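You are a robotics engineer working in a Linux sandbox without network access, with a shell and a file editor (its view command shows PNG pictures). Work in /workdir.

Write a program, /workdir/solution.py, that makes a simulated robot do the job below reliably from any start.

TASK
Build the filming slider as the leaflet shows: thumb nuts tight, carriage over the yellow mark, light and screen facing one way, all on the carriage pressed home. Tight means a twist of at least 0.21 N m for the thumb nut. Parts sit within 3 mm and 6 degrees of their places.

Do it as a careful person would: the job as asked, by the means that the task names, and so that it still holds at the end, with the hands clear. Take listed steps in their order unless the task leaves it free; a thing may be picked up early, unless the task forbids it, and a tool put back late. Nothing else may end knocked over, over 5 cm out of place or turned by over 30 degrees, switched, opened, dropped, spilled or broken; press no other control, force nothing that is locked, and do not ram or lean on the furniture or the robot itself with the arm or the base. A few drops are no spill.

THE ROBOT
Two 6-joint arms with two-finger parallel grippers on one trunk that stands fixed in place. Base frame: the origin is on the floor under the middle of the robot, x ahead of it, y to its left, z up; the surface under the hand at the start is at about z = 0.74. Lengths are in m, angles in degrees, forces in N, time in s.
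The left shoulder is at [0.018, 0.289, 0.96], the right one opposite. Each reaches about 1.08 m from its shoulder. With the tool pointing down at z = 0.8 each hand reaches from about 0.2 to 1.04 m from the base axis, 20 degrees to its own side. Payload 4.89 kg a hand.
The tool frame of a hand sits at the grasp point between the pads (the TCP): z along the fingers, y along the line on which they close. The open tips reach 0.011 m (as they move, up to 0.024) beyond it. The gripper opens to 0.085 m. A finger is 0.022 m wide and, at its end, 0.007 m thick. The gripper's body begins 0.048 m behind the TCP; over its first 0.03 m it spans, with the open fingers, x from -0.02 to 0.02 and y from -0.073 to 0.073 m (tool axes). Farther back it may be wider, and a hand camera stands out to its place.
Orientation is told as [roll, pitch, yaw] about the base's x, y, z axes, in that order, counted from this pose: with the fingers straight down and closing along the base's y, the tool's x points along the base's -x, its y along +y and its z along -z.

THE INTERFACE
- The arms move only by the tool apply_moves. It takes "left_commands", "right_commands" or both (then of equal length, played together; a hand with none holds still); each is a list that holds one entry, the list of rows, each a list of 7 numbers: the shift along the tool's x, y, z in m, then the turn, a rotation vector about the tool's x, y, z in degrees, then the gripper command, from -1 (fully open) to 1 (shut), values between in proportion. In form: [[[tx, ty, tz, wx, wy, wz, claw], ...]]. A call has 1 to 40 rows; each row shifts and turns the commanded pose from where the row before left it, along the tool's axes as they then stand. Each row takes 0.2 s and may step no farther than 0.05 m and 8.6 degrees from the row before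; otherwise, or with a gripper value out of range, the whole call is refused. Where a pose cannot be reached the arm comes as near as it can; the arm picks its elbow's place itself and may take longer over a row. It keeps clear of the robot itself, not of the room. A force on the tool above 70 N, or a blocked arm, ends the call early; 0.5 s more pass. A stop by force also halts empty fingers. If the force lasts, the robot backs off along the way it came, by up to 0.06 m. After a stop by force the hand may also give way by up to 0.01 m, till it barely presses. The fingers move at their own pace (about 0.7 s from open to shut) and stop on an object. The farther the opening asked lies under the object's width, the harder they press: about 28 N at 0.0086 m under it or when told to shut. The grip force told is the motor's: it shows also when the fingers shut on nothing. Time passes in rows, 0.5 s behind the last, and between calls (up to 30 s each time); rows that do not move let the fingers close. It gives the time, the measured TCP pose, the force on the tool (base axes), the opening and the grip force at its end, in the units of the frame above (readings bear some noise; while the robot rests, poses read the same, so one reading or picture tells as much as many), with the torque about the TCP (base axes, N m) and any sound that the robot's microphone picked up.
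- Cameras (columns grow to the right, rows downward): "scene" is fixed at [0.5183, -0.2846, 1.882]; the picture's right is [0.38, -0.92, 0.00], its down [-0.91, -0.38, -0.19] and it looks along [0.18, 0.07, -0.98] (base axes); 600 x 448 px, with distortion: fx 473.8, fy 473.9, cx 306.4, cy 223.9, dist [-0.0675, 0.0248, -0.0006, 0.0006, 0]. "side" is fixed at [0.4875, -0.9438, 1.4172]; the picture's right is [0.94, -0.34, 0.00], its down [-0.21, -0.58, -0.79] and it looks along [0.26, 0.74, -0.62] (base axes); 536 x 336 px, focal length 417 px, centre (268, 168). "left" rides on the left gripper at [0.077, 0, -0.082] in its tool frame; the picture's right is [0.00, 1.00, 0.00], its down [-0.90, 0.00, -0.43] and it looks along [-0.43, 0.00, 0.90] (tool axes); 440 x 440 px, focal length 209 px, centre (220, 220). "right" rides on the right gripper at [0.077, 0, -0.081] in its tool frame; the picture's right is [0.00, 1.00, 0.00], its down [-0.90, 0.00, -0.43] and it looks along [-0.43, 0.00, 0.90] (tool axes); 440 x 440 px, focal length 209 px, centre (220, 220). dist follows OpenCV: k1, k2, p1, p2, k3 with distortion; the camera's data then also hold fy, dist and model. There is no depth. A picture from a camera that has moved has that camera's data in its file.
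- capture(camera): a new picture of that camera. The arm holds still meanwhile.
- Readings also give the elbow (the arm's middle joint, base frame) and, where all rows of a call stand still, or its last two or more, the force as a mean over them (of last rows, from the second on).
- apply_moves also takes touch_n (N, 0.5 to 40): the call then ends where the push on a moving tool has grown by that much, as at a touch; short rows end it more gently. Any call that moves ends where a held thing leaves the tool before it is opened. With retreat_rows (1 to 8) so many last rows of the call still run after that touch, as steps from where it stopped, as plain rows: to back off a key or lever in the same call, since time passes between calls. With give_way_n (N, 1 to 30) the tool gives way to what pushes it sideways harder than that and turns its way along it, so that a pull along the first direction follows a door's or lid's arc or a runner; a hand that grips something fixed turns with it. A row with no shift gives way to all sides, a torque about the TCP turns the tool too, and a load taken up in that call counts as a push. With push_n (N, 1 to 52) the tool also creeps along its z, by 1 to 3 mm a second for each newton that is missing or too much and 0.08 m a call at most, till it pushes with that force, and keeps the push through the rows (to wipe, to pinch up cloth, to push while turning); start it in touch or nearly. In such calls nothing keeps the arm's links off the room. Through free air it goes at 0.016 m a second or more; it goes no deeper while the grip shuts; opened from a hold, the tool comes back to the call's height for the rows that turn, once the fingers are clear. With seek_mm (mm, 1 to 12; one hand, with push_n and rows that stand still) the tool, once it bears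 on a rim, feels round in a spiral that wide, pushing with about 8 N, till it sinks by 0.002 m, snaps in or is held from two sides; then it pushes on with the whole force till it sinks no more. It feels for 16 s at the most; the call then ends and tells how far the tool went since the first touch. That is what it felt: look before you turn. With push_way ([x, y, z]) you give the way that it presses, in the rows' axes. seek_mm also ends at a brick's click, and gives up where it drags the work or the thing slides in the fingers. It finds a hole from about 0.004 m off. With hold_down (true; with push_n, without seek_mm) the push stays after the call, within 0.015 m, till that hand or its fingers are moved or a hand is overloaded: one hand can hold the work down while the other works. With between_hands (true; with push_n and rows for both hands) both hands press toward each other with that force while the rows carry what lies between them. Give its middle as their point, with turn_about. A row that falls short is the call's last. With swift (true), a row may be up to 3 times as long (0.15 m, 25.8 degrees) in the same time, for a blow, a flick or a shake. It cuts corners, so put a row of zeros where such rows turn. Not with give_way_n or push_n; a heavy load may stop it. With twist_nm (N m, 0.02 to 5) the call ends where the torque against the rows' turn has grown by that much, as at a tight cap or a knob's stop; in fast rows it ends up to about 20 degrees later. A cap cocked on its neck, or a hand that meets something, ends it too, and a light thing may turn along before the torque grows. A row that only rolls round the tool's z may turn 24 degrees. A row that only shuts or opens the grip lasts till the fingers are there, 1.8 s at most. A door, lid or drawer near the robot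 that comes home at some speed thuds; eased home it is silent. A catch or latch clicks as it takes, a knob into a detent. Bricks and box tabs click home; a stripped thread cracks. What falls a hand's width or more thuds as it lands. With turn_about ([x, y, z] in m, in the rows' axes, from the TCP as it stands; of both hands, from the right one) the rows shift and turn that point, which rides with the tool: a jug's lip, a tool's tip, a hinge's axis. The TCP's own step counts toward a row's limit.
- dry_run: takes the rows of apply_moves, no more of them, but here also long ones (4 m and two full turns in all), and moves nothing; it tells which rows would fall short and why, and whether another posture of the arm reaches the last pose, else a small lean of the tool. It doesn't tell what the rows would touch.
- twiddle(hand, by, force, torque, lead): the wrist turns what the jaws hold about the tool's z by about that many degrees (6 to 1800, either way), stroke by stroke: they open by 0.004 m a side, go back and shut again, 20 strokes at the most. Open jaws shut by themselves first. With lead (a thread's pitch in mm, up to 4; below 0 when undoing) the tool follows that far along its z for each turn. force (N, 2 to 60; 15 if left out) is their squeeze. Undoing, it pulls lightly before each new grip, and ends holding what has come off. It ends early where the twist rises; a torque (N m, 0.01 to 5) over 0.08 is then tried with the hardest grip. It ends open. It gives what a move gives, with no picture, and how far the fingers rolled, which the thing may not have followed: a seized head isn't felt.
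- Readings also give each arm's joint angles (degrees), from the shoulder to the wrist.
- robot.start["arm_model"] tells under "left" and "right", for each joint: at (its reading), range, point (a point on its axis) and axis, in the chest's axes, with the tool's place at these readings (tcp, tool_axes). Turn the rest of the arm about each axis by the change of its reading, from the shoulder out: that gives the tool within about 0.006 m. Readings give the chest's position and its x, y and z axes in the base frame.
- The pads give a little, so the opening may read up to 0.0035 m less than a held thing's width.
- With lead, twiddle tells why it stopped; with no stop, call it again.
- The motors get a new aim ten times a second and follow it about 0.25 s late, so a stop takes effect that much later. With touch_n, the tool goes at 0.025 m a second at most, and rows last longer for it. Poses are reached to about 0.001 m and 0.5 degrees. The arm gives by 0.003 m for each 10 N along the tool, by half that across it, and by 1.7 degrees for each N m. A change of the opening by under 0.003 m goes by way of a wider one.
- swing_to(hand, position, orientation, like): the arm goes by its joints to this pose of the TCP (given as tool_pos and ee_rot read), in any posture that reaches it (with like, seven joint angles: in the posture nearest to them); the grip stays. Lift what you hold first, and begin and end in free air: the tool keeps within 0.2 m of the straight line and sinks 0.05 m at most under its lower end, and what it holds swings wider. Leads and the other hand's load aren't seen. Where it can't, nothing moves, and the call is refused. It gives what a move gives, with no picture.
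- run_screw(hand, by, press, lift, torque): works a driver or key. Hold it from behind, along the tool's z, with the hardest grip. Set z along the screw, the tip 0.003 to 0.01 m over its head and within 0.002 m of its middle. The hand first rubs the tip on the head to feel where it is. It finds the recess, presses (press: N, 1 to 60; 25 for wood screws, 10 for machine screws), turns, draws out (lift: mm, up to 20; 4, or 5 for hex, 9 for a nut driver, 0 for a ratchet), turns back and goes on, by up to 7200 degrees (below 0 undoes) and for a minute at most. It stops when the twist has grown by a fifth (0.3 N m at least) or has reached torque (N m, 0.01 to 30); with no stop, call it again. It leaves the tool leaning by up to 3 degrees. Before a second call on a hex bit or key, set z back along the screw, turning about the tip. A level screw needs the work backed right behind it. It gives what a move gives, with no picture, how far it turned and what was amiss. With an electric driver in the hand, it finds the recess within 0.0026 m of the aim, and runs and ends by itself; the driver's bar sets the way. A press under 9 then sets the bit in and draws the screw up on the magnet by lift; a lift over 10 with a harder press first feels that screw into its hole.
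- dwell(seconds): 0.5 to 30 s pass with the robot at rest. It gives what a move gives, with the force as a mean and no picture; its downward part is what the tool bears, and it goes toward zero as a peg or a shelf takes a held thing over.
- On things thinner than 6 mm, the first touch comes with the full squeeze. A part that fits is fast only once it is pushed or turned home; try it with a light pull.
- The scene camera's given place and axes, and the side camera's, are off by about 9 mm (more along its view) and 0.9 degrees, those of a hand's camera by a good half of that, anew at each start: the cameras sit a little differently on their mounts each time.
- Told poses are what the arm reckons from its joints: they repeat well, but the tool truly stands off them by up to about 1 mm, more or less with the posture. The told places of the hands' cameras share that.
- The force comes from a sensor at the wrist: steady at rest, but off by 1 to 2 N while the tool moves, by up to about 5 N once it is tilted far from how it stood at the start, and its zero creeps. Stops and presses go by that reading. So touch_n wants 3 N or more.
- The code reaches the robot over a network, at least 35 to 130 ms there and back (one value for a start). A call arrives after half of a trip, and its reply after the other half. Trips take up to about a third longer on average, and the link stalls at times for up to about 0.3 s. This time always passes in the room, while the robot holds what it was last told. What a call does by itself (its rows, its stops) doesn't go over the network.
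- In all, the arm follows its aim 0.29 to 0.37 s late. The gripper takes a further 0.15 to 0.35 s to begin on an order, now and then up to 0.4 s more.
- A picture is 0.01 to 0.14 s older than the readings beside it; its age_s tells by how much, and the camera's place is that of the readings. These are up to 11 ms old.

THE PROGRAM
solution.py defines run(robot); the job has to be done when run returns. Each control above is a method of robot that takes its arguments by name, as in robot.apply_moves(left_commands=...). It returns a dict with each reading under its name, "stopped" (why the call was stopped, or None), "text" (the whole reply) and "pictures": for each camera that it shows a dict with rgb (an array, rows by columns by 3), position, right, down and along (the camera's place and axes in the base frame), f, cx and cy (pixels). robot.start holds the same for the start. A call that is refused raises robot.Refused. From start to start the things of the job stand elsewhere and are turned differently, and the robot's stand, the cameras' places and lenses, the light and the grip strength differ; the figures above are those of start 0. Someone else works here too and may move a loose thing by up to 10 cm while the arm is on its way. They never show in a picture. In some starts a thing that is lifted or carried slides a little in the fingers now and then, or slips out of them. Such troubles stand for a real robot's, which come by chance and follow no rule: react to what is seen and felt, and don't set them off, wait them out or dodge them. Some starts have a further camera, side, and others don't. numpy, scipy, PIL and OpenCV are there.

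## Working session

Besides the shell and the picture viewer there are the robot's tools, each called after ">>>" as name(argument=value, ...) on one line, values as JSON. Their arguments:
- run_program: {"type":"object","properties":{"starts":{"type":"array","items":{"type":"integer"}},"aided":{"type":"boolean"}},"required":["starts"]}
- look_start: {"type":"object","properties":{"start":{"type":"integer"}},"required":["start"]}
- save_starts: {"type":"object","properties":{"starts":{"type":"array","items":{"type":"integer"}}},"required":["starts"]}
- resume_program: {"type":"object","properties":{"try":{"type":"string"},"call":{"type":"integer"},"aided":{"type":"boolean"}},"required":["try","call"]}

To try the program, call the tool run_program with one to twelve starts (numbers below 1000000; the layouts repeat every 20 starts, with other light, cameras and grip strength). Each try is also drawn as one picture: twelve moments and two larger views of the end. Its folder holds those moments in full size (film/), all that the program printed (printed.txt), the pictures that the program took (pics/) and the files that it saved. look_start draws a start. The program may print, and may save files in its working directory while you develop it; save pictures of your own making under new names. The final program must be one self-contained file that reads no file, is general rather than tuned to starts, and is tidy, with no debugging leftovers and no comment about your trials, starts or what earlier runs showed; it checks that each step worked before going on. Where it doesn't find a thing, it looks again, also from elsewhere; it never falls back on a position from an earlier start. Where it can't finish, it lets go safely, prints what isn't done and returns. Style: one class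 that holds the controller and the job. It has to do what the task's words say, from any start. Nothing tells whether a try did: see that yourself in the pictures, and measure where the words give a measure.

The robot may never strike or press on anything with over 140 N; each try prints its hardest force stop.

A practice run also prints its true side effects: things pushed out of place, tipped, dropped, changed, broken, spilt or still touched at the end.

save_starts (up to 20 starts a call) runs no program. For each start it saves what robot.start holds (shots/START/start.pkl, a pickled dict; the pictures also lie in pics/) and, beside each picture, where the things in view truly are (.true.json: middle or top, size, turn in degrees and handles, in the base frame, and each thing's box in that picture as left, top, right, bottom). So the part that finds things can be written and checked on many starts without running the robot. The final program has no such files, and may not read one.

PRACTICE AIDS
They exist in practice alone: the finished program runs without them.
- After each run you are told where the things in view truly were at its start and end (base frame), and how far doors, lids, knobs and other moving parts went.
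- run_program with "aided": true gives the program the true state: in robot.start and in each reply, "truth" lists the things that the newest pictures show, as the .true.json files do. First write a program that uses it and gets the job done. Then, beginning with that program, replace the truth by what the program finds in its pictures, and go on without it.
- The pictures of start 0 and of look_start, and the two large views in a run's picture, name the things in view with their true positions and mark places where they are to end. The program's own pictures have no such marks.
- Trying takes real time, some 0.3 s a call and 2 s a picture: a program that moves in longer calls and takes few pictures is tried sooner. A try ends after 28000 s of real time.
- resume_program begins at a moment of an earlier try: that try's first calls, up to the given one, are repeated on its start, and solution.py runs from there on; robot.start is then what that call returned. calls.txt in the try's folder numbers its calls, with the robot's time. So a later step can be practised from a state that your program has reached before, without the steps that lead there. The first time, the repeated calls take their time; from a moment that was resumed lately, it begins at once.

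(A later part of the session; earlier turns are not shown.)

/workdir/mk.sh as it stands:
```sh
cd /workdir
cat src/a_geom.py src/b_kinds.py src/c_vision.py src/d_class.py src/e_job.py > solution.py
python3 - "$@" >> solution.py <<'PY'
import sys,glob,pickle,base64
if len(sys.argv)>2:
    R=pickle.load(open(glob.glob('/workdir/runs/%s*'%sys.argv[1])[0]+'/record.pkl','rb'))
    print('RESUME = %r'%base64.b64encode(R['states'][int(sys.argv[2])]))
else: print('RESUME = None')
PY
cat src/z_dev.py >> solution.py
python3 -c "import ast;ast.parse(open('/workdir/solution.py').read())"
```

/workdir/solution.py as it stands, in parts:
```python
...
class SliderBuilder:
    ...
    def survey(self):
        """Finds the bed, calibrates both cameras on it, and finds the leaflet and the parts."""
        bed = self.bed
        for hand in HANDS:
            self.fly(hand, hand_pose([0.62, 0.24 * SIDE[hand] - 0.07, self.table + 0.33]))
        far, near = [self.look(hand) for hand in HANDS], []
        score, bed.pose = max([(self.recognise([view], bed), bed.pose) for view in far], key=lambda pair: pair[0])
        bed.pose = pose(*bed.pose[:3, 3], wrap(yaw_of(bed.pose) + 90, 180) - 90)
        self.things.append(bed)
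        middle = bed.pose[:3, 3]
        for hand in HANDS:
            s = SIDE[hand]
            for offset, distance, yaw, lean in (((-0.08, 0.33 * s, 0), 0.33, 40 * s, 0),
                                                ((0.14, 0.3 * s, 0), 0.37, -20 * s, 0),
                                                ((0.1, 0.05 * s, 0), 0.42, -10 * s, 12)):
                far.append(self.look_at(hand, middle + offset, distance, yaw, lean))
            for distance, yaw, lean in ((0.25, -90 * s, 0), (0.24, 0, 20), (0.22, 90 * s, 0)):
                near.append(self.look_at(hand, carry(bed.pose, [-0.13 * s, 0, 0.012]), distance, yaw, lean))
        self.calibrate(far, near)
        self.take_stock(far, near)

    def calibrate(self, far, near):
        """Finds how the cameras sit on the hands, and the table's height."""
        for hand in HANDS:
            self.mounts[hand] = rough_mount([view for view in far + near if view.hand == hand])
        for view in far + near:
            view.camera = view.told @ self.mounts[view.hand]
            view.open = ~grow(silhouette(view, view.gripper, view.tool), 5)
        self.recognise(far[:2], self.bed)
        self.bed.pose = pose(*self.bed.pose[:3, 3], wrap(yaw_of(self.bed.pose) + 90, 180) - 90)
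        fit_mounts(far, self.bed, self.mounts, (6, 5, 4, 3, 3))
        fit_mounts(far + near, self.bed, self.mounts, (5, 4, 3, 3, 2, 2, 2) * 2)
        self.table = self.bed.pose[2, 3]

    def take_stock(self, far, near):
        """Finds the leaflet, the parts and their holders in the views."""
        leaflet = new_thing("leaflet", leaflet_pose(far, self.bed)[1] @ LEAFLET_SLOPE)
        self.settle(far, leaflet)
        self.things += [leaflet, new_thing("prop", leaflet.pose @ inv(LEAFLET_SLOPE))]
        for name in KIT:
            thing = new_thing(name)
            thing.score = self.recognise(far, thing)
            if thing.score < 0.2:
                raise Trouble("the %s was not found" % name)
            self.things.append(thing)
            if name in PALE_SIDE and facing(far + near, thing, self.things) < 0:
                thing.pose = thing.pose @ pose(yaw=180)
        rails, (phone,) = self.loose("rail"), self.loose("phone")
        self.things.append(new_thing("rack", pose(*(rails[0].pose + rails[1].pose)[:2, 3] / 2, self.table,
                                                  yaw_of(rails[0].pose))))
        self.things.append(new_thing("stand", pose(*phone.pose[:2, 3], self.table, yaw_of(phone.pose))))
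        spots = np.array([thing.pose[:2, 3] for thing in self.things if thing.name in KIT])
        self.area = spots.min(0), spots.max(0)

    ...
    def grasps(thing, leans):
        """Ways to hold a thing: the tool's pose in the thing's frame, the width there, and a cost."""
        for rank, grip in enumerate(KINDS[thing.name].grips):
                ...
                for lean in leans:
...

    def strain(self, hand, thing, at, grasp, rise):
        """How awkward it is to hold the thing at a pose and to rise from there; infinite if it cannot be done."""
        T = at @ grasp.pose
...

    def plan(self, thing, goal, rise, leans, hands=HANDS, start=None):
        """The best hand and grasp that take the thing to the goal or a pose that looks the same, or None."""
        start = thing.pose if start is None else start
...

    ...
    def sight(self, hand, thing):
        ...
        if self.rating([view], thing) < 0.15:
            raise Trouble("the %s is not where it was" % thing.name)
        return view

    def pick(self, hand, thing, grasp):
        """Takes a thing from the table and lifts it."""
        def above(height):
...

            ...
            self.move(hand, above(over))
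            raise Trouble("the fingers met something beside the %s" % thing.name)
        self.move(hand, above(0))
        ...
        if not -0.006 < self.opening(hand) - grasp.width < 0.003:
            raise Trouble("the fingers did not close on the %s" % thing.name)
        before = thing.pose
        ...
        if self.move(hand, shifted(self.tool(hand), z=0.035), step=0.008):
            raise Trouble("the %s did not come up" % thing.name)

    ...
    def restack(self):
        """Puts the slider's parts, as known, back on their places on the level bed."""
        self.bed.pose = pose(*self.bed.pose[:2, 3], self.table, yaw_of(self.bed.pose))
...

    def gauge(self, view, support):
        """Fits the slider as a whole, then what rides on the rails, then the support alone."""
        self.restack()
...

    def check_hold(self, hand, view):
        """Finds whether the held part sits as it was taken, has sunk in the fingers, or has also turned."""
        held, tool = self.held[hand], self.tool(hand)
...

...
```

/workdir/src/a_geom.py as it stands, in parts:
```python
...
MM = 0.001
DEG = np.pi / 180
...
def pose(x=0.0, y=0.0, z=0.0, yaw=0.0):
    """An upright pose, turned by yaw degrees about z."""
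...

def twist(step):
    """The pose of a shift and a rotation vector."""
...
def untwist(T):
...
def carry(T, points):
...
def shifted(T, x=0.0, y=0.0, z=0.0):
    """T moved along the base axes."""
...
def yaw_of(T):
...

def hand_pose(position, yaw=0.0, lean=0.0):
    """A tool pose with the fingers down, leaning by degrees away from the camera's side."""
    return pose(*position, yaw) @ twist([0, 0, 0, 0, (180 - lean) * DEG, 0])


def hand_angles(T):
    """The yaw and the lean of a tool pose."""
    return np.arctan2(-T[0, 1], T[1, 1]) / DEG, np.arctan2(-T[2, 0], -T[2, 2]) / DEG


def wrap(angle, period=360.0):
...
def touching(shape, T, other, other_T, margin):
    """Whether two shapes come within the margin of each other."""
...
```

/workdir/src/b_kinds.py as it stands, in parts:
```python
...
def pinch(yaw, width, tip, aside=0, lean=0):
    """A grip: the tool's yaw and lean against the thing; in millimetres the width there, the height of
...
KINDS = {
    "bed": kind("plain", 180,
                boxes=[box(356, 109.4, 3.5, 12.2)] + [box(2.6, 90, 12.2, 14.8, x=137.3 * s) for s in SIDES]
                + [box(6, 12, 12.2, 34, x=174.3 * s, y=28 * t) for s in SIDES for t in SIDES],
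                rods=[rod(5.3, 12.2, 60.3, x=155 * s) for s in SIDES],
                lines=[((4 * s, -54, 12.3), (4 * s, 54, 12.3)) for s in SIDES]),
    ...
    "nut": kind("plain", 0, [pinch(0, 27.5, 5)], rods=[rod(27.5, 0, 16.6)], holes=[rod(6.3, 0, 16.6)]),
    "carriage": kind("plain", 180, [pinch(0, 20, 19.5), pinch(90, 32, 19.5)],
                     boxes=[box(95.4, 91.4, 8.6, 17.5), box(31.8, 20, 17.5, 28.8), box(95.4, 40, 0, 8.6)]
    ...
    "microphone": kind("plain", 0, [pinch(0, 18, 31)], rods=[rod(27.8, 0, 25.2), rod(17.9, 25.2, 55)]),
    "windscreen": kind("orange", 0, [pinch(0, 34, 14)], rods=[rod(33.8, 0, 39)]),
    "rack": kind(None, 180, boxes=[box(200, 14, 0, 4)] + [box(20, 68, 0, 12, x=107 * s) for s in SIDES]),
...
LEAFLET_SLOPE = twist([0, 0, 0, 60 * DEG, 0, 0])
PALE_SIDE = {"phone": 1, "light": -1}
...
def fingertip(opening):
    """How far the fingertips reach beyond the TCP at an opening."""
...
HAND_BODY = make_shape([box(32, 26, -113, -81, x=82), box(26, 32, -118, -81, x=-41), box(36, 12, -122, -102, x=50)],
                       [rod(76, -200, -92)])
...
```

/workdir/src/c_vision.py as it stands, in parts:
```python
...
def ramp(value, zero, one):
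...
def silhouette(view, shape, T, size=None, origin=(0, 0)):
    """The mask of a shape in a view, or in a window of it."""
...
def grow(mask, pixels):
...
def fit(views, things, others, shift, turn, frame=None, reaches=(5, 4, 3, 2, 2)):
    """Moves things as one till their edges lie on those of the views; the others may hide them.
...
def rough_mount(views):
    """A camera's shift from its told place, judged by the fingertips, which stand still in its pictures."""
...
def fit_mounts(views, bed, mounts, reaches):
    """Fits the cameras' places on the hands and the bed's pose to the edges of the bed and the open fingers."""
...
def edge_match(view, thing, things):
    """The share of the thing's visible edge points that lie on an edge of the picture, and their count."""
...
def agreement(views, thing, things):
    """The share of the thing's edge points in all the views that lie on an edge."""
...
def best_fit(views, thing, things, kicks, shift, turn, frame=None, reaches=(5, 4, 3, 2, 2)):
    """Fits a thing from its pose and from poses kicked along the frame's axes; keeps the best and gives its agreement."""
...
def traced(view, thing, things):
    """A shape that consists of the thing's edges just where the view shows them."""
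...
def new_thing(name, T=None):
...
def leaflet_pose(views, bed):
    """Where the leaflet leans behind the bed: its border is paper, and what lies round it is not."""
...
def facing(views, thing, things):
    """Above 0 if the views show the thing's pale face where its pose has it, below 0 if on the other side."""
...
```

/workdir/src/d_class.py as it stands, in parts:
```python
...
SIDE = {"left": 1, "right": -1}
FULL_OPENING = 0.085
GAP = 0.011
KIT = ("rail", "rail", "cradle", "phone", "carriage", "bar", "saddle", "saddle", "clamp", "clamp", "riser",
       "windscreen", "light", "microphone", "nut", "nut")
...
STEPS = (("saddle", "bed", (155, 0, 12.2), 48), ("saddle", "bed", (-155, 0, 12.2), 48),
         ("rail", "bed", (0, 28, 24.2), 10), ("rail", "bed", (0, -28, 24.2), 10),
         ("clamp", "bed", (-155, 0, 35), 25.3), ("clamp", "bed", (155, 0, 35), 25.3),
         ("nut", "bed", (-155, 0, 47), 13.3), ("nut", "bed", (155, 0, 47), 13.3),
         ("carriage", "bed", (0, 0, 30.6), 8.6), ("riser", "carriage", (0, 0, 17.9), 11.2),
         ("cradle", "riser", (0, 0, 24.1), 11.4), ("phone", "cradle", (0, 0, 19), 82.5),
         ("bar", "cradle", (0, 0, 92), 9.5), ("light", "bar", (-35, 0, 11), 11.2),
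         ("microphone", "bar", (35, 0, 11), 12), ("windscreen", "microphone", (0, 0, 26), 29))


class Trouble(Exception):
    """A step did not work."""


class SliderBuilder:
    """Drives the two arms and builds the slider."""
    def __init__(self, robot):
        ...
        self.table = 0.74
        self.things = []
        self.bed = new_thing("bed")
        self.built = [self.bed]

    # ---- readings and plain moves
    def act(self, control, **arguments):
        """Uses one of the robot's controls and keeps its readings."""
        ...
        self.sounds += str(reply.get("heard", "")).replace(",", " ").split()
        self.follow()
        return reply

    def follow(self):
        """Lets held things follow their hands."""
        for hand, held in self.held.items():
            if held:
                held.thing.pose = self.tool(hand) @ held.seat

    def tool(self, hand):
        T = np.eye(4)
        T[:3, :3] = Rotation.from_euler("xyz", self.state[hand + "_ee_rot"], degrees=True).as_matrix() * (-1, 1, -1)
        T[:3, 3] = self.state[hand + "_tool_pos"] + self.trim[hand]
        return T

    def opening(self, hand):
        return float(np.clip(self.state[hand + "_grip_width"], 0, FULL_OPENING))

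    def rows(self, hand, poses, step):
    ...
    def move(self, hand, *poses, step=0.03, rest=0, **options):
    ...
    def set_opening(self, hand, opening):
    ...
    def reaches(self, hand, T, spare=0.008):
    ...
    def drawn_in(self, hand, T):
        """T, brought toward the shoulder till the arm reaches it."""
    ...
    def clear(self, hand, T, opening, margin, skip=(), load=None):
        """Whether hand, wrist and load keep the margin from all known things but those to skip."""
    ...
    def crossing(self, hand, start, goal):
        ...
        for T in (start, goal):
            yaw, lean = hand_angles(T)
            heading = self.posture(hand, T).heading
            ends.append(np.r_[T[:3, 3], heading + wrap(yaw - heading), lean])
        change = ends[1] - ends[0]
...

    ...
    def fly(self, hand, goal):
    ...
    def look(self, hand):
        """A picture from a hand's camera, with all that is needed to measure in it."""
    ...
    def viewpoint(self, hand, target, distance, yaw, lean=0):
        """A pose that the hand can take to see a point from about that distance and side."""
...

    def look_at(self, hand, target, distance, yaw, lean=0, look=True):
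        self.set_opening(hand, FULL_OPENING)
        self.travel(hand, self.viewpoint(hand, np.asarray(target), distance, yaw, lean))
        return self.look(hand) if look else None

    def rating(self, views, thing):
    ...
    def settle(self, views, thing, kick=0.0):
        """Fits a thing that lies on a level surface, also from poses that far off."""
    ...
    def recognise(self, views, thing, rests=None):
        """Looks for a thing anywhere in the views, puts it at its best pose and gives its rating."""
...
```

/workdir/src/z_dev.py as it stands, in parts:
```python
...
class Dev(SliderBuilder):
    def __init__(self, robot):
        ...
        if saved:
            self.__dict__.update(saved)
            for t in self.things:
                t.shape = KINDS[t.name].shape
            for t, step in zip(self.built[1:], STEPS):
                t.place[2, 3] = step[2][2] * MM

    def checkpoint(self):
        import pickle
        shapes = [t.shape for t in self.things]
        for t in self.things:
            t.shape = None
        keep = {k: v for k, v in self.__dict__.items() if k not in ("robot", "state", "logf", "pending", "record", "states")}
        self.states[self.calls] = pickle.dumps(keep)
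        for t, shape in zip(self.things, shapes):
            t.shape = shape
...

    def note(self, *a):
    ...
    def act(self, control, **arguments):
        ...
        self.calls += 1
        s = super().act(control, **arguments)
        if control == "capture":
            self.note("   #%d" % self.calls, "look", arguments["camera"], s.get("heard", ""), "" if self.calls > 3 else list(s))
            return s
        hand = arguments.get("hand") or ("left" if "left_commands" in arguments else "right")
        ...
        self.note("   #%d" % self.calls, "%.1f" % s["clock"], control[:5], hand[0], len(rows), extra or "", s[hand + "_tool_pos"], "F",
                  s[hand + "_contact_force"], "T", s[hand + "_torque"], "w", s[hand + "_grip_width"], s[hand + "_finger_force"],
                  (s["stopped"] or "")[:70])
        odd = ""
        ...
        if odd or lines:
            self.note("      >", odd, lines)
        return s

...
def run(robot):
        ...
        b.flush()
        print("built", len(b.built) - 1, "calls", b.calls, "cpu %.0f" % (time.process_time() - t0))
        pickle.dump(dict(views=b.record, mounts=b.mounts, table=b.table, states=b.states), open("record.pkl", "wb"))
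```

View /workdir/v/r.png

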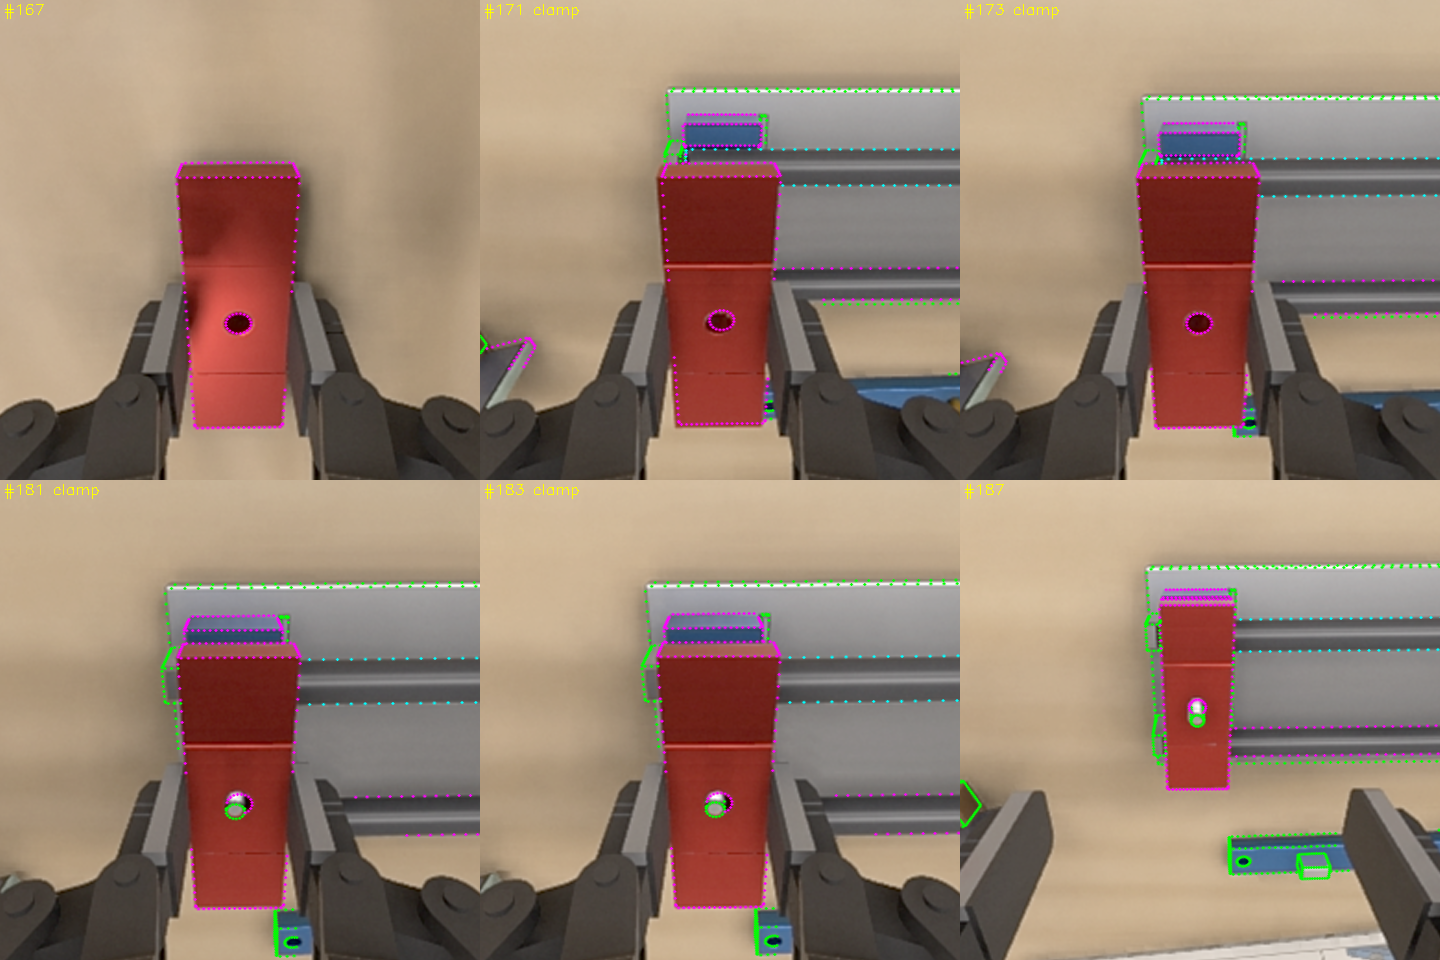

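```bash
cd /workdir && cp -r src src_old1 && python3 - <<'EOF'
import re
p='src/a_geom.py'; s=open(p).read()
s=s.replace('''def hand_pose(position, yaw=0.0, lean=0.0):
    """A tool pose with the fingers down, leaning by degrees away from the camera's side."""
    return pose(*position, yaw) @ twist([0, 0, 0, 0, (180 - lean) * DEG, 0])


def hand_angles(T):
    """The yaw and the lean of a tool pose."""
    return np.arctan2(-T[0, 1], T[1, 1]) / DEG, np.arctan2(-T[2, 0], -T[2, 2]) / DEG
''','''def hand_pose(position, yaw=0.0, lean=0.0, cant=0.0):
    """A tool pose with the fingers down, leaning by degrees away from the camera's side and canted to one finger's."""
    return pose(*position, yaw) @ twist([0, 0, 0, cant * DEG, 0, 0]) @ twist([0, 0, 0, 0, (180 - lean) * DEG, 0])


def hand_angles(T):
    """The yaw, the lean and the cant of a tool pose."""
    return np.array([np.arctan2(-T[0, 1], T[1, 1]), np.arctan2(-T[2, 0], -T[2, 2]), np.arcsin(T[2, 1])]) / DEG
''')
open(p,'w').write(s)
p='src/b_kinds.py'; s=open(p).read()
s=s.replace('[pinch(0, 20, 19.5), pinch(90, 32, 19.5)]','[pinch(0, 20, 18.7), pinch(90, 32, 18.7)]')
open(p,'w').write(s)
p='src/d_class.py'; s=open(p).read()
s=s.replace('''            yaw, lean = hand_angles(T)
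            heading = self.posture(hand, T).heading
            ends.append(np.r_[T[:3, 3], heading + wrap(yaw - heading), lean])''','''            yaw, *slant = hand_angles(T)
            heading = self.posture(hand, T).heading
            ends.append(np.r_[T[:3, 3], heading + wrap(yaw - heading), slant])''')
s=s.replace('''class Trouble(Exception):
    """A step did not work."""


''','')
s=s.replace('Trouble(','RuntimeError(')
s=s.replace('''         ("microphone", "bar", (35, 0, 11), 12), ("windscreen", "microphone", (0, 0, 26), 29))
''','''         ("microphone", "bar", (35, 0, 11), 12), ("windscreen", "microphone", (0, 0, 26), 29))
LATCHING = ("riser", "cradle", "bar", "light", "microphone", "windscreen")
LEANS = (0, -12, 12, 22, -22)
''')
s=s.replace('''        self.things = []
        self.bed = new_thing("bed")
        self.built = [self.bed]
''','''        self.area = None
        self.things = []
        self.lost = [new_thing(name) for name in KIT]
        self.bed = new_thing("bed")
        self.built = [self.bed]
''')
s=s.replace('''        self.follow()
        return reply

    def follow(self):
        """Lets held things follow their hands."""
        for hand, held in self.held.items():
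            if held:
                held.thing.pose = self.tool(hand) @ held.seat
''','''        self.follow()
        return reply

    def follow(self):
        """Lets held things follow their hands, and notices when one has left the fingers."""
        for hand, held in self.held.items():
            if held:
                held.thing.pose = self.tool(hand) @ held.seat
                if self.opening(hand) < held.width - 0.003 or "left the tool" in (self.state["stopped"] or ""):
                    self.held[hand] = None
                    self.forget(held.thing)
                    raise RuntimeError("the %s slipped out of the fingers" % held.thing.name)

    def forget(self, thing):
        """Marks a thing as one that has to be found again."""
        self.things = [other for other in self.things if other is not thing]
        self.lost.append(thing)
''')
s=s.replace('''    def look_at(self, hand, target, distance, yaw, lean=0, look=True):
        self.set_opening(hand, FULL_OPENING)
        self.travel(hand, self.viewpoint(hand, np.asarray(target), distance, yaw, lean))
        return self.look(hand) if look else None
''','''    def look_at(self, hand, target, distance, yaw, lean=0):
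        self.set_opening(hand, FULL_OPENING)
        self.travel(hand, self.viewpoint(hand, np.asarray(target), distance, yaw, lean))
        return self.look(hand)
''')
open(p,'w').write(s)
EOF
cat > src/e_job.py <<'EOF'
    # ---- knowing where things are

    def survey(self):
        """Finds the bed, calibrates both cameras on it, and finds the leaflet and the parts."""
        self.things = []
        for ahead, aside in ((0.62, 0.24), (0.74, 0.28), (0.5, 0.3)):
            for hand in HANDS:
                self.fly(hand, hand_pose([ahead, aside * SIDE[hand] - 0.07, self.table + 0.33]))
            far = [self.look(hand) for hand in HANDS]
            rating, self.bed.pose = max([(self.find_bed([view]), self.bed.pose) for view in far],
                                        key=lambda pair: pair[0])
            self.note("bed rating", rating)
            if rating > 0.05:
                break
        else:
            raise RuntimeError("the slider bed was not found")
        self.things, near = [self.bed], []
        for hand in HANDS:
            far += self.overview(hand)
            for distance, yaw, lean in ((0.25, -90 * SIDE[hand], 0), (0.24, 0, 20), (0.22, 90 * SIDE[hand], 0)):
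                end = carry(self.bed.pose, [-0.13 * SIDE[hand], 0, 0.012])
                near.append(self.look_at(hand, end, distance, yaw, lean))
        self.calibrate(far, near)
        leaflet = new_thing("leaflet", leaflet_pose(far, self.bed)[1] @ LEAFLET_SLOPE)
        self.settle(far, leaflet)
        self.things += [leaflet, new_thing("prop", leaflet.pose @ inv(LEAFLET_SLOPE))]
        self.lost = [new_thing(name) for name in KIT]
        self.take_stock(far + near)
        rails, (phone,) = self.loose("rail"), self.loose("phone")
        self.things.append(new_thing("rack", pose(*(rails[0].pose + rails[1].pose)[:2, 3] / 2, self.table,
                                                  yaw_of(rails[0].pose))))
        self.things.append(new_thing("stand", pose(*phone.pose[:2, 3], self.table, yaw_of(phone.pose))))
        self.area = cv2.convexHull(np.float32([thing.pose[:2, 3] for thing in self.things if thing.name in KIT]))

    def overview(self, hand):
        """Views of the hand's half of the table."""
        s = SIDE[hand]
        return [self.look_at(hand, self.bed.pose[:3, 3] + offset, distance, yaw, lean)
                for offset, distance, yaw, lean in (((-0.08, 0.33 * s, 0), 0.33, 40 * s, 0),
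                                                    ((0.14, 0.3 * s, 0), 0.37, -20 * s, 0),
                                                    ((0.1, 0.05 * s, 0), 0.42, -10 * s, 12))]

    def find_bed(self, views):
        """Looks for the bed anywhere in the views; its y is to point away from the robot."""
        rating = self.recognise(views, self.bed)
        if rating:
            self.bed.pose = pose(*self.bed.pose[:3, 3], wrap(yaw_of(self.bed.pose) + 90, 180) - 90)
        return rating

    def calibrate(self, far, near):
        """Finds how the cameras sit on the hands, and the table's height."""
        for hand in HANDS:
            self.mounts[hand] = rough_mount([view for view in far + near if view.hand == hand])
        for view in far + near:
            view.camera = view.told @ self.mounts[view.hand]
            view.open = ~grow(silhouette(view, view.gripper, view.tool), 5)
        self.find_bed(far[:2])
        fit_mounts(far, self.bed, self.mounts, (6, 5, 4, 3, 3))
        fit_mounts(far + near, self.bed, self.mounts, (5, 4, 3, 3, 2, 2, 2) * 2)
        self.table = self.bed.pose[2, 3]
        self.note("calibrated", [edge_match(view, self.bed, [])[0] for view in far + near])
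        if min(agreement([view for view in near if view.hand == hand], self.bed, []) for hand in HANDS) < 0.5:
            raise RuntimeError("the cameras could not be calibrated")

    def take_stock(self, views):
        """Finds all things whose place is not known; for those that the views do not show, looks again."""
        for thing in sorted(self.lost, key=lambda thing: KIT.index(thing.name)):
            last = thing.pose
            rating = self.recognise(views, thing)
            self.note("found", thing.name, rating)
            if rating < 0.3:
                views = views + self.search_views(last)
                rating = self.recognise(views, thing)
                self.note("found again", thing.name, rating)
            if rating < 0.3:
                thing.pose = last
                raise RuntimeError("the %s was not found" % thing.name)
            self.lost = [other for other in self.lost if other is not thing]
            self.things.append(thing)
            if thing.name in PALE_SIDE:
                self.note("facing", facing(views, thing, self.things))
                if facing(views, thing, self.things) < 0:
                    thing.pose = thing.pose @ pose(yaw=180)

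    def search_views(self, last):
        """Views from all round the place where a thing last was, or farther out if it was never seen."""
        if last is None:
            return [self.look_at(hand, self.bed.pose[:3, 3] + (x, 0.45 * SIDE[hand], 0), 0.4, 60 * SIDE[hand])
                    for hand in HANDS for x in (-0.12, 0.15)]
        spot = np.r_[last[:2, 3], self.table + 0.02]
        hand = HANDS[int(spot[1] < 0)]
        heading = self.posture(hand, hand_pose(spot)).heading
        return [self.look_at(hand, spot, 0.26, heading + yaw, lean) for yaw, lean in ((-110, 0), (0, 15), (110, 0))]

    def review(self):
        """Looks over the whole table again, and finds what has moved."""
        views = [view for hand in HANDS for view in self.overview(hand)]
        self.restack()
        fit(views, self.built, self.things, (4, 4, 0), (0, 0, 2), self.bed.pose)
        self.note("review bed", agreement(views, self.bed, self.things))
        if agreement(views, self.bed, self.things) < 0.4:
            everything, self.things = self.things, [thing for thing in self.things if not thing.support]
            self.find_bed(views)
            self.things = everything
        self.restack()
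        for thing in [thing for thing in self.things if thing.name in KIT and not thing.support]:
            self.settle(views, thing)
            self.note("review", thing.name, self.rating(views, thing))
            if self.rating(views, thing) < 0.3:
                self.forget(thing)
        self.take_stock(views)

    def loose(self, name):
        return [thing for thing in self.things if thing.name == name and not thing.support]

    def restack(self):
        """Puts the slider's parts, as known, back on their places on the level bed."""
        self.bed.pose = pose(*self.bed.pose[:2, 3], self.table, yaw_of(self.bed.pose))
        for thing in self.built[1:]:
            thing.pose = thing.support.pose @ thing.place

    def part(self, name):
        return next((thing for thing in self.built if thing.name == name), None)

    def gauge(self, view, support):
        """Fits the slider as a whole, then what rides on the rails, then the support alone."""
        self.restack()
        before = self.bed.pose
        fit([view], self.built, self.things, (2, 2, 0.6), (0.1, 0.1, 0.7), self.bed.pose)
        self.note("bed", untwist(inv(before) @ self.bed.pose), edge_match(view, self.bed, self.things))
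        carriage = self.part("carriage")
        if carriage:
            tower = [thing for thing in self.built[1:] if thing is carriage or thing.support is not self.bed]
            fit([view], tower, self.things, (3, 0.4, 0.3), (0.3, 0.2, 0.4), carriage.pose)
            carriage.place[0, 3] = (inv(self.bed.pose) @ carriage.pose)[0, 3]
            self.note("tower", untwist(inv(self.bed.pose) @ carriage.pose))
        if support.support:
            before = support.pose
            fit([view], [support], self.things, (0.5, 0.5, 0.2), (0.2, 0.2, 0.6), support.pose, (3, 2, 2))
            self.note("support", untwist(inv(before) @ support.pose), edge_match(view, support, self.things))
        shares, counts = np.transpose([edge_match(view, thing, self.things) for thing in self.built])
        self.note("gauge", shares @ counts / counts.sum())
        if shares @ counts < 0.45 * counts.sum():
            raise RuntimeError("the slider is not where it was")

    # ---- choosing a hand and a grip

    @staticmethod
    def grasps(thing, leans):
        """Ways to hold a thing: the tool's pose in the thing's frame, the width there, and a cost."""
        for rank, grip in enumerate(KINDS[thing.name].grips):
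            for turn in (0, 180) if thing.period else range(0, 360, 20):
                for lean in leans:
                    height = grip.tip + 0.011 * abs(np.sin((grip.lean + lean) * DEG))
                    tips = pose(yaw=grip.yaw + turn) @ hand_pose([-grip.aside, 0, height], 0, grip.lean + lean)
                    yield Record(pose=tips @ pose(z=-fingertip(grip.width)), width=grip.width,
                                 cost=abs(lean) + 3 * rank)

    def strain(self, hand, thing, at, grasp, rise):
        """How awkward it is to hold the thing at a pose and to rise from there; infinite if it cannot be done."""
        T = at @ grasp.pose
        if not (self.reaches(hand, T) and self.reaches(hand, shifted(T, z=rise))):
            return np.inf
        if touching(HAND_BODY, T, thing.shape, at, 0.012):
            return np.inf
        way = [shifted(T, z=z) for z in np.linspace(0, rise, 4)]
        if not all(self.clear(hand, step, grasp.width + GAP, 0.001, [thing]) for step in way):
            return np.inf
        posture = self.posture(hand, way[-1])
        cramped = not self.clear(hand, T, grasp.width + GAP, 0.007, [thing])
        return 5 * cramped + (posture.roll / 70) ** 2 + 8 * ramp(posture.spare, 0.08, 0) + abs(posture.heading) / 30

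    def plan(self, thing, goal, rise, leans, start=None):
        """The best hand and grasp that take the thing to the goal or a pose that looks the same, or None."""
        start = thing.pose if start is None else start
        goals = [goal @ pose(yaw=yaw) for yaw in range(0, 360, thing.period or 20)]
        best = None
        for grasp in sorted(self.grasps(thing, leans), key=lambda g: g.cost):
            for hand in HANDS:
                cost = grasp.cost + self.strain(hand, thing, start, grasp, thing.shape.high[2] + 0.02)
                for at in goals:
                    if cost < (best.cost if best else np.inf):
                        total = cost + self.strain(hand, thing, at, grasp, rise)
                        if total < (best.cost if best else np.inf):
                            best = Record(thing=thing, hand=hand, grasp=grasp, turn=inv(goal) @ at, cost=total)
        return best

    # ---- taking a part

    def sight(self, view, thing):
        """Fits a loose thing's pose in a view."""
        self.settle([view], thing, 0.004)
        self.note("sight", thing.name, self.rating([view], thing), edge_match(view, thing, self.things))
        if self.rating([view], thing) < 0.15:
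            raise RuntimeError("the %s is not where it was" % thing.name)

    def pick(self, hand, thing, grasp):
        """Takes a thing from the table and lifts it."""
        def above(height):
            return shifted(thing.pose @ grasp.pose, z=height)

        if thing.name == "rail" or thing.name in PALE_SIDE:
            heading = self.posture(hand, above(0)).heading
            view = self.look_at(hand, carry(thing.pose, thing.shape.middle), 0.28,
                                heading + wrap(yaw_of(thing.pose) + 90 - heading, 180))
            self.sight(view, thing)
            if thing.name in PALE_SIDE:
                self.note("facing", facing([view], thing, self.things))
                if facing([view], thing, self.things) < -0.25:
                    thing.pose = thing.pose @ pose(yaw=180)
                    raise RuntimeError("the %s faces the other way" % thing.name)
        over = thing.shape.high[2] - carry(grasp.pose, [0, 0, fingertip(grasp.width)])[2] + 0.012
        self.set_opening(hand, FULL_OPENING)
        self.travel(hand, self.drawn_in(hand, above(over + 0.06)))
        self.sight(self.look(hand), thing)
        self.set_opening(hand, grasp.width + GAP)
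        self.move(hand, above(over), step=0.015, rest=2)
        self.sight(self.look(hand), thing)
        self.move(hand, above(over - 0.005))
        if self.move(hand, above(0), step=0.005, touch_n=7):
            raise RuntimeError("the fingers met something beside the %s" % thing.name)
        self.move(hand, above(0))
        self.grip(hand, grasp.width - 0.005 if thing.name == "windscreen" else 0)
        if not -0.004 < self.opening(hand) - grasp.width < 0.003:
            raise RuntimeError("the fingers did not close on the %s" % thing.name)
        before = thing.pose
        thing.pose = shifted(thing.pose, *(-self.tool(hand)[:3, 1] * (inv(self.tool(hand)) @ thing.pose)[1, 3]))
        view = self.look(hand)
        self.settle([view], thing)
        self.note("match", edge_match(view, thing, self.things))
        self.note("grasped", self.opening(hand), untwist(inv(before) @ thing.pose), untwist(inv(self.tool(hand) @ inv(grasp.pose)) @ thing.pose))
        self.held[hand] = Record(thing=thing, seat=inv(self.tool(hand)) @ thing.pose, grasp=grasp, origin=thing.pose,
                                 width=self.opening(hand), trace=traced(view, thing, self.things))
        if self.move(hand, shifted(self.tool(hand), z=0.035), step=0.008):
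            raise RuntimeError("the %s did not come up" % thing.name)

    def check_hold(self, hand, view):
        """Finds whether the held part sits as it was taken, has sunk in the fingers, or has also turned."""
        held, tool = self.held[hand], self.tool(hand)
        others = [thing for thing in self.things if thing is not held.thing]
        pads = hand_pose(carry(tool, [0, 0, fingertip(held.grasp.width) - 0.005]), hand_angles(tool)[0])
        sunk = [np.r_[0, 0, z * MM, 0, 0, 0] for z in (2, 4, 6, 9)]
        turned = [np.r_[x * MM, 0, z * MM, 0, tilt * DEG, 0] for z in (0, 3, 6)
                  for x, tilt in ((-3, 0), (3, 0), (0, -4), (0, 4), (0, -10), (0, 10))]
        best = (-1, None)
        for kicks, shift, turn, doubt in (([], 0.1, 0.1, 0), (sunk, (0.15, 0.15, 3), 0.15, 0.12),
                                          (turned, (2, 0.3, 3), (0.3, 3, 0.3), 0.25)):
            trace = Record(shape=held.trace, pose=tool @ held.seat)
            score = best_fit([view], trace, others, kicks, shift, turn, pads, (3, 3, 2, 2))
            self.note("hold", score, untwist(inv(pads) @ trace.pose @ inv(held.seat) @ inv(tool) @ pads))
            if score - doubt > best[0]:
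                best = (score - doubt, trace.pose)
                if doubt:
                    self.note("SLID", doubt)
            if score > 0.8:
                break
        held.seat = inv(tool) @ best[1]
        self.follow()

    def let_go(self, hand):
        """Opens the fingers and rises clear of what they held."""
        held, self.held[hand] = self.held[hand], None
        self.grip(hand, held.grasp.width + GAP)
        self.move(hand, shifted(self.tool(hand), z=held.thing.shape.high[2] + 0.012), step=0.01)
        self.set_opening(hand, FULL_OPENING)
        self.travel(hand, self.drawn_in(hand, shifted(self.tool(hand), z=0.04)))

    def put_down(self, hand, at):
        """Sets the held thing down on the table, by touch."""
        held = self.held[hand]
        self.travel(hand, self.drawn_in(hand, shifted(at @ inv(held.seat), z=0.05)))
        self.check_hold(hand, self.look(hand))
        self.move(hand, shifted(at @ inv(held.seat), z=0.025), step=0.005, rest=2)
        self.move(hand, shifted(at @ inv(held.seat), z=0.02), step=0.003, rest=1)
        self.sink(hand, 0.026, 0.001, 4)
        self.let_go(hand)
        held.thing.pose = at

    # ---- putting a part on

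    def sink(self, hand, depth, step, force):
        """Lowers the hand by the depth, or till it pushes with the force."""
        return self.move(hand, shifted(self.tool(hand), z=-depth), step=step, touch_n=force)

    def push(self, hand):
        return self.state[hand + "_contact_force"][2]

    def line_up(self, hand, support, place, height):
        """Looks at the held part and its support, and brings the part just over the height above its place."""
        held = self.held[hand]

        def above(gap):
            return shifted(support.pose @ place @ inv(held.seat), z=height + gap)

        for gap in (0.018, 0.008):
            if self.tool(hand)[2, 3] > above(gap)[2, 3] or gap < 0.01:
                self.move(hand, above(gap), step=0.005, rest=2)
                view = self.look(hand)
                self.check_hold(hand, view)
                self.gauge(view, support)
                self.note("hover", untwist(inv(support.pose @ place) @ held.thing.pose))
        for gap in (0.005, 0.004, 0.003, 0.002):
            step = untwist(inv(self.tool(hand)) @ above(gap))
            gain = 1 if norm(step[:2]) > 0.0015 else 0.6
            self.move(hand, self.tool(hand) @ twist(step * (gain, gain, 1, 0.6, 0.6, 0.6)), step=0.002, rest=1)
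            self.note("near", untwist(inv(support.pose @ place) @ held.thing.pose))
            if norm((inv(support.pose @ place) @ held.thing.pose)[:2, 3]) < 0.0004:
                break

    def bear_down(self, hand, limit, idle, home):
        """Steps down till the part is home or bears the limit, and tells whether it is home."""
        for _ in range(14):
            if home() or self.push(hand) - idle > limit:
                break
            self.move(hand, shifted(self.tool(hand), z=-limit / 12000), rest=2)
        return home()

    def put_on(self, hand, support, place, travel):
        """Brings the held part over its place and slides it home by touch; where it catches, tries anew."""
        held = self.held[hand]
        thing = held.thing

        def left():
            return (inv(support.pose @ place) @ thing.pose)[2, 3]

        def home():
            if thing.name in LATCHING:
                return "snap" in self.sounds[heard:]
            return self.push(hand) - idle > 1.5 and left() < (0.009 if thing.name == "nut" else 0.002)

        self.travel(hand, self.drawn_in(hand, shifted(support.pose @ place @ inv(held.seat), z=travel + 0.03)))
        height = travel
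        for aim, limit in (((0, 0), 5), ((0, 0), 6), ((0.7, 0), 7), ((-0.7, 0), 7), ((0, 0.7), 9), ((0, -0.7), 9)):
            self.line_up(hand, support, pose(*MM * np.array(aim)) @ place, height)
            idle, heard = self.push(hand), len(self.sounds)
            if left() < 0.025 or not self.sink(hand, left() - 0.008, 0.0015, 4):
                self.sink(hand, left() - 0.0015, 0.0005, 3.5)
            self.note("down", untwist(inv(support.pose @ place) @ thing.pose), self.sounds[heard:])
            done = self.bear_down(hand, limit * (2.4 if support is self.bed else 1), idle, home)
            self.note("pressed", done, self.push(hand) - idle, untwist(inv(support.pose @ place) @ thing.pose), self.sounds[heard:])
            if done:
                return
            height = float(np.clip(left(), 0, travel))
            self.move(hand, shifted(self.tool(hand), z=0.008), step=0.002)
        self.move(hand, shifted(self.tool(hand), z=travel + 0.01 - left()), step=0.004)
        raise RuntimeError("the %s does not go on" % thing.name)

    def tighten(self, hand):
        """Turns the held nut down its stud till it is tight."""
        held, self.held[hand] = self.held[hand], None
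        for _ in range(7):
            self.act("twiddle", hand=hand, by=1800, force=15, torque=0.3, lead=1.0)
            if self.state["stopped"]:
                break
        self.held[hand] = held
        return self.state["stopped"]

    def inspect(self, hand, thing, support, place):
        """Checks in a picture that a part sits in its place, and counts it as built if it does."""
        thing.support, thing.place = support, place.copy()
        self.built.append(thing)
        view = self.look(hand)
        self.gauge(view, support)
        fit([view], [thing], self.things, 2, 2, thing.pose)
        error = untwist(inv(support.pose @ place) @ thing.pose)
        self.note("placed", thing.name, error, edge_match(view, thing, self.things))
        if norm(error[:3]) > 0.003 or norm(error[3:]) > 5 * DEG or edge_match(view, thing, self.things)[0] < 0.45:
            thing.support = None
            self.built.pop()
            self.forget(thing)
            raise RuntimeError("the %s does not sit in its place" % thing.name)
        self.restack()

    def take_step(self, name, under, at, travel):
        """Does one step of the leaflet."""
        support, place, travel = self.part(under), pose(*MM * np.array(at)), travel * MM
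        leans = LEANS[:1] if name == "nut" else LEANS
        plans = [self.plan(thing, support.pose @ place, travel + 0.02, leans) for thing in self.loose(name)]
        if not any(plans):
            raise RuntimeError("no hand can take the %s to its place" % name)
        plan = min(filter(None, plans), key=lambda plan: plan.cost)
        hand, place = plan.hand, place @ plan.turn
        self.note("STEP", name, hand, hand_angles(plan.thing.pose @ plan.grasp.pose), plan.cost)
        self.pick(hand, plan.thing, plan.grasp)
        self.put_on(hand, support, place, travel)
        if name == "nut":
            self.note("tight", self.tighten(hand))
        self.let_go(hand)
        self.inspect(hand, plan.thing, support, place)

    # ---- the whole job

    def free_hands(self):
        """Puts back what the hands hold, and takes them up from the table."""
        for hand in HANDS:
            if self.held[hand]:
                self.put_down(hand, self.held[hand].origin)
            elif self.tool(hand)[2, 3] < self.table + 0.28:
                if self.opening(hand) < 0.08:
                    self.grip(hand, self.opening(hand) + GAP)
                self.move(hand, self.drawn_in(hand, shifted(self.tool(hand), z=0.07)), step=0.015)
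            self.grip(hand, FULL_OPENING)

    def persist(self, work, *arguments):
        """Does a piece of work; after a mishap, frees the hands, looks round and tries again."""
        for attempt in range(3):
            try:
                if attempt:
                    self.free_hands()
                    if self.area is not None:
                        self.review()
                return work(*arguments)
            except (RuntimeError, self.robot.Refused) as mishap:
                print("Mishap:", mishap)
                self.note("MISHAP", mishap)
                self.checkpoint()
        raise RuntimeError("gave up")

    def regrip(self, thing):
        """Takes hold of a built part where it should be and presses it lightly."""
        carriage = self.part("carriage")
        goal = pose(*(self.bed.pose[:3, 0] * -carriage.place[0, 3])) @ thing.pose
        best = (np.inf, None, None)
        for hand in HANDS:
            for grasp in self.grasps(thing, (50, 58)):
                T = goal @ grasp.pose
                way = [T @ pose(z=-back) for back in (0, 0.03, 0.06)]
                if all(self.reaches(hand, step) and self.clear(hand, step, grasp.width + 0.016, 0.001, [thing]) for step in way):
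                    best = min(best, (grasp.cost + self.posture(hand, T).roll / 10, hand, grasp), key=lambda each: each[0])
        _, hand, grasp = best
        self.note("REGRIP", best[0], hand, hand_angles(goal @ grasp.pose), grasp.width)
        self.set_opening(hand, FULL_OPENING)
        self.travel(hand, goal @ grasp.pose @ pose(z=-0.08))
        self.gauge(self.look(hand), thing)
        goal = pose(*(self.bed.pose[:3, 0] * -carriage.place[0, 3])) @ thing.pose
        self.set_opening(hand, grasp.width + 0.016)
        self.move(hand, goal @ grasp.pose @ pose(z=-0.04), step=0.01, rest=2)
        self.move(hand, goal @ grasp.pose, step=0.004, touch_n=6)
        self.move(hand, goal @ grasp.pose)
        self.look(hand)
        self.grip(hand, 0)
        self.note("regripped", self.sounds[-2:])
        self.grip(hand, grasp.width + 0.016)
        self.move(hand, self.tool(hand) @ pose(z=-0.08), step=0.01)
        self.gauge(self.look(hand), thing)

    def build(self):
        if not self.things:
            self.persist(self.survey)
        for step in STEPS[len(self.built) - 1:]:
            self.checkpoint()
            self.persist(self.take_step, *step)
        self.checkpoint()
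        self.regrip(self.part("riser"))
        for hand in HANDS:
            self.fly(hand, self.home(hand))
EOF
python3 - <<'EOF'
p='/workdir/src/z_dev.py'; s=open(p).read()
s=s.replace('''            self.__dict__.update(saved)
''','''            self.lost = []
            self.__dict__.update(saved)
            self.things += self.lost
''').replace('''            for t, step in zip(self.built[1:], STEPS):
                t.place[2, 3] = step[2][2] * MM
''','''            for t, step in zip(self.built[1:], STEPS):
                t.place[2, 3] = step[2][2] * MM
            self.things = self.things[:len(self.things) - len(self.lost)]
            self.resumed = True
''').replace('''        shapes = [t.shape for t in self.things]
        for t in self.things:
            t.shape = None''','''        every = self.things + self.lost + [self.bed]
        shapes = [t.shape for t in every]
        for t in every:
            t.shape = None''').replace("for t, shape in zip(self.things, shapes):","for t, shape in zip(every, shapes):")
s=s.replace('''        s = super().act(control, **arguments)
        if control''','''        try:
            return super().act(control, **arguments)
        finally:
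            self.logcall(control, arguments)

    def logcall(self, control, arguments):
        s = self.state
        if control''').replace('''            self.note("   #%d" % self.calls, "look", arguments["camera"], s.get("heard", ""), "" if self.calls > 3 else list(s))
            return s''','''            self.note("   #%d" % self.calls, "look", arguments["camera"], "HEARD" if "heard" in s["text"] else "")
            return''').replace('''            self.note("      >", odd, lines)
        return s''','''            self.note("      >", odd, lines)''')
s=s.replace('''(s["stopped"] or "")[:70])''','''(s["stopped"] or "")[:150 if control != "apply_moves" else 70])''')
s=s.replace('''"cpu %.0f" % (time.process_time() - t0))''','''"cpu %.0f" % (time.process_time() - t0), b.sounds)''')
open(p,'w').write(s)
EOF
sh mk.sh 011_start2 335; grep -n "twiddle" -A2 runs/011*/log.txt | cut -c1-400 | head -30
```

```text
350:twiddle [-1.13 0.15 4.83 | -0.77 -0.30 -149.23]
351-   #210 503.4 twidd l 0 {'by': 1800, 'force': 15, 'torque': 0.3, 'lead': 1.0} (0.5849 0.0084 0.8192) F (0.2 0.5 0.4) T (-0.09 0.02 0.03) w 0.0416 0.1 
352-      > {'fingers rolled': 900.0, 'strokes': 6} (fingers rolled: 900.0 strokes: 6)
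353:twiddle [-1.13 0.38 3.63 | -0.70 -0.56 -149.12]
354-   #211 541.8 twidd l 0 {'by': 1800, 'force': 15, 'torque': 0.3, 'lead': 1.0} (0.5852 0.0083 0.8191) F (-0.1 0.2 -0.2) T (-0.05 -0.03 0.03) w 0.0416 0 the twist at the wrist rose to the torque asked for
355-      > {'fingers rolled': 276.0, 'strokes': 4} (fingers rolled: 276.0 strokes: 4 stopped: the twist at the wrist rose to the torque asked for)
356:twiddle [-1.32 0.56 3.54 | -0.35 0.50 -41.33]
357-   #212 look left
358-   #213 543.7 apply l 2  (0.5852 0.0083 0.8191) F (0 0.4 -0.2) T (-0.08 -0.02 0.02) w 0.0389 0 
--
410:twiddle [-1.44 0.17 5.35 | -0.84 0.08 -138.86]
411-   #242 716.9 twidd r 0 {'by': 1800, 'force': 15, 'torque': 0.3, 'lead': 1.0} (0.5873 -0.3012 0.8198) F (0 0 -0.7) T (0.02 0.01 0) w 0.0416 0.1 
412-      > {'fingers rolled': 900.0, 'strokes': 6} (fingers rolled: 900.0 strokes: 6)
413:twiddle [-1.63 0.49 4.95 | -0.46 1.18 -138.66]
414-   #243 754.8 twidd r 0 {'by': 1800, 'force': 15, 'torque': 0.3, 'lead': 1.0} (0.5875 -0.301 0.8192) F (0.4 -0.1 -0.5) T (0.03 0.07 0) w 0.0413 0.1 the twist at the wrist rose to the torque asked for
415-      > {'fingers rolled': 302.0, 'strokes': 4} (fingers rolled: 302.0 strokes: 4 stopped: the twist at the wrist rose to the torque asked for)
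416:twiddle [-1.63 1.10 4.36 | 0.14 0.90 -44.06]
417-   #244 look right
418-   #245 756.7 apply r 2  (0.5875 -0.301 0.8192) F (0.2 0.1 -0.7) T (0 0.04 0) w 0.0383 0.1 
```

```bash
cd /workdir && python3 - <<'EOF'
p='src/e_job.py'; s=open(p).read()
s=s.replace('''    def grasps(thing, leans):
        """Ways to hold a thing: the tool's pose in the thing's frame, the width there, and a cost."""
        for rank, grip in enumerate(KINDS[thing.name].grips):''','''    def grasps(thing, leans, grips=None):
        """Ways to hold a thing: the tool's pose in the thing's frame, the width there, and a cost."""
        for rank, grip in enumerate(grips or KINDS[thing.name].grips):''')
s=s.replace("self.grasps(thing, (50, 58))","self.grasps(thing, (0, 8), [pinch(90, 50, 3, 5, 50)])")
open(p,'w').write(s)
EOF
sh mk.sh 011_start2 335
```

```text
(no output)
```

>>> resume_program(try="011_start2", call=335)

```text
start 2: the program ran to its end; ended at 1172 s after 146 calls; force stops 0; side effects: none; picture: runs/016_start2/film.png
truly, at the start (base frame, m): slider bed middle [0.586, -0.146, 0.77], turned -89.0 degrees; rail saddle middle [0.5, 0.282, 0.75], turned 161.0 degrees; carbon rail middle [0.409, -0.206, 0.751], turned -82.0 degrees; rail clamp middle [0.558, -0.436, 0.746], turned 169.0 degrees; rail saddle middle [0.523, 0.149, 0.75], turned -69.0 degrees; carbon rail middle [0.449, -0.201, 0.751], turned -82.0 degrees; rail clamp middle [0.457, -0.477, 0.746], turned 72.0 degrees; slider carriage middle [0.879, 0.083, 0.755], turned -86.0 degrees; phone middle [0.701, -0.481, 0.779], turned -72.0 degrees; thumb nut middle [0.742, 0.18, 0.748], turned 11.0 degrees; thumb nut middle [0.606, -0.524, 0.748], turned 108.0 degrees; riser block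 middle [0.468, 0.035, 0.758], turned 61.0 degrees; phone cradle middle [0.533, -0.631, 0.791], turned -166.0 degrees; top bar middle [0.722, -0.187, 0.751], turned 92.0 degrees; mini light panel middle [0.722, -0.017, 0.766], turned 3.0 degrees; microphone middle [0.712, 0.088, 0.768], turned 129.0 degrees
truly, at the end (base frame, m): slider bed middle [0.586, -0.146, 0.77], turned -90.0 degrees; rail saddle middle [0.586, 0.009, 0.763], turned 90.0 degrees; carbon rail middle [0.559, -0.145, 0.772], turned -90.0 degrees; rail clamp middle [0.588, -0.3, 0.781], turned -90.0 degrees; rail saddle middle [0.588, -0.3, 0.763], turned -90.0 degrees; carbon rail middle [0.615, -0.144, 0.772], turned -90.0 degrees; rail clamp middle [0.586, 0.009, 0.781], turned 90.0 degrees; slider carriage middle [0.588, -0.146, 0.786], turned -90.0 degrees; phone middle [0.588, -0.145, 0.867], turned 90.0 degrees; thumb nut middle [0.585, 0.009, 0.796], turned -127.0 degrees; thumb nut middle [0.587, -0.301, 0.796], turned 21.0 degrees; riser block middle [0.588, -0.146, 0.807], turned 90.0 degrees; phone cradle middle [0.588, -0.146, 0.864], turned -90.0 degrees; top bar middle [0.588, -0.146, 0.917], turned 90.0 degrees; mini light panel middle [0.588, -0.181, 0.943], turned 90.0 degrees; microphone middle [0.588, -0.111, 0.944], turned 119.0 degrees
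built 16 calls 481 cpu 18 ['snap', 'pop', 'snap', 'snap', 'snap', 'snap']
```

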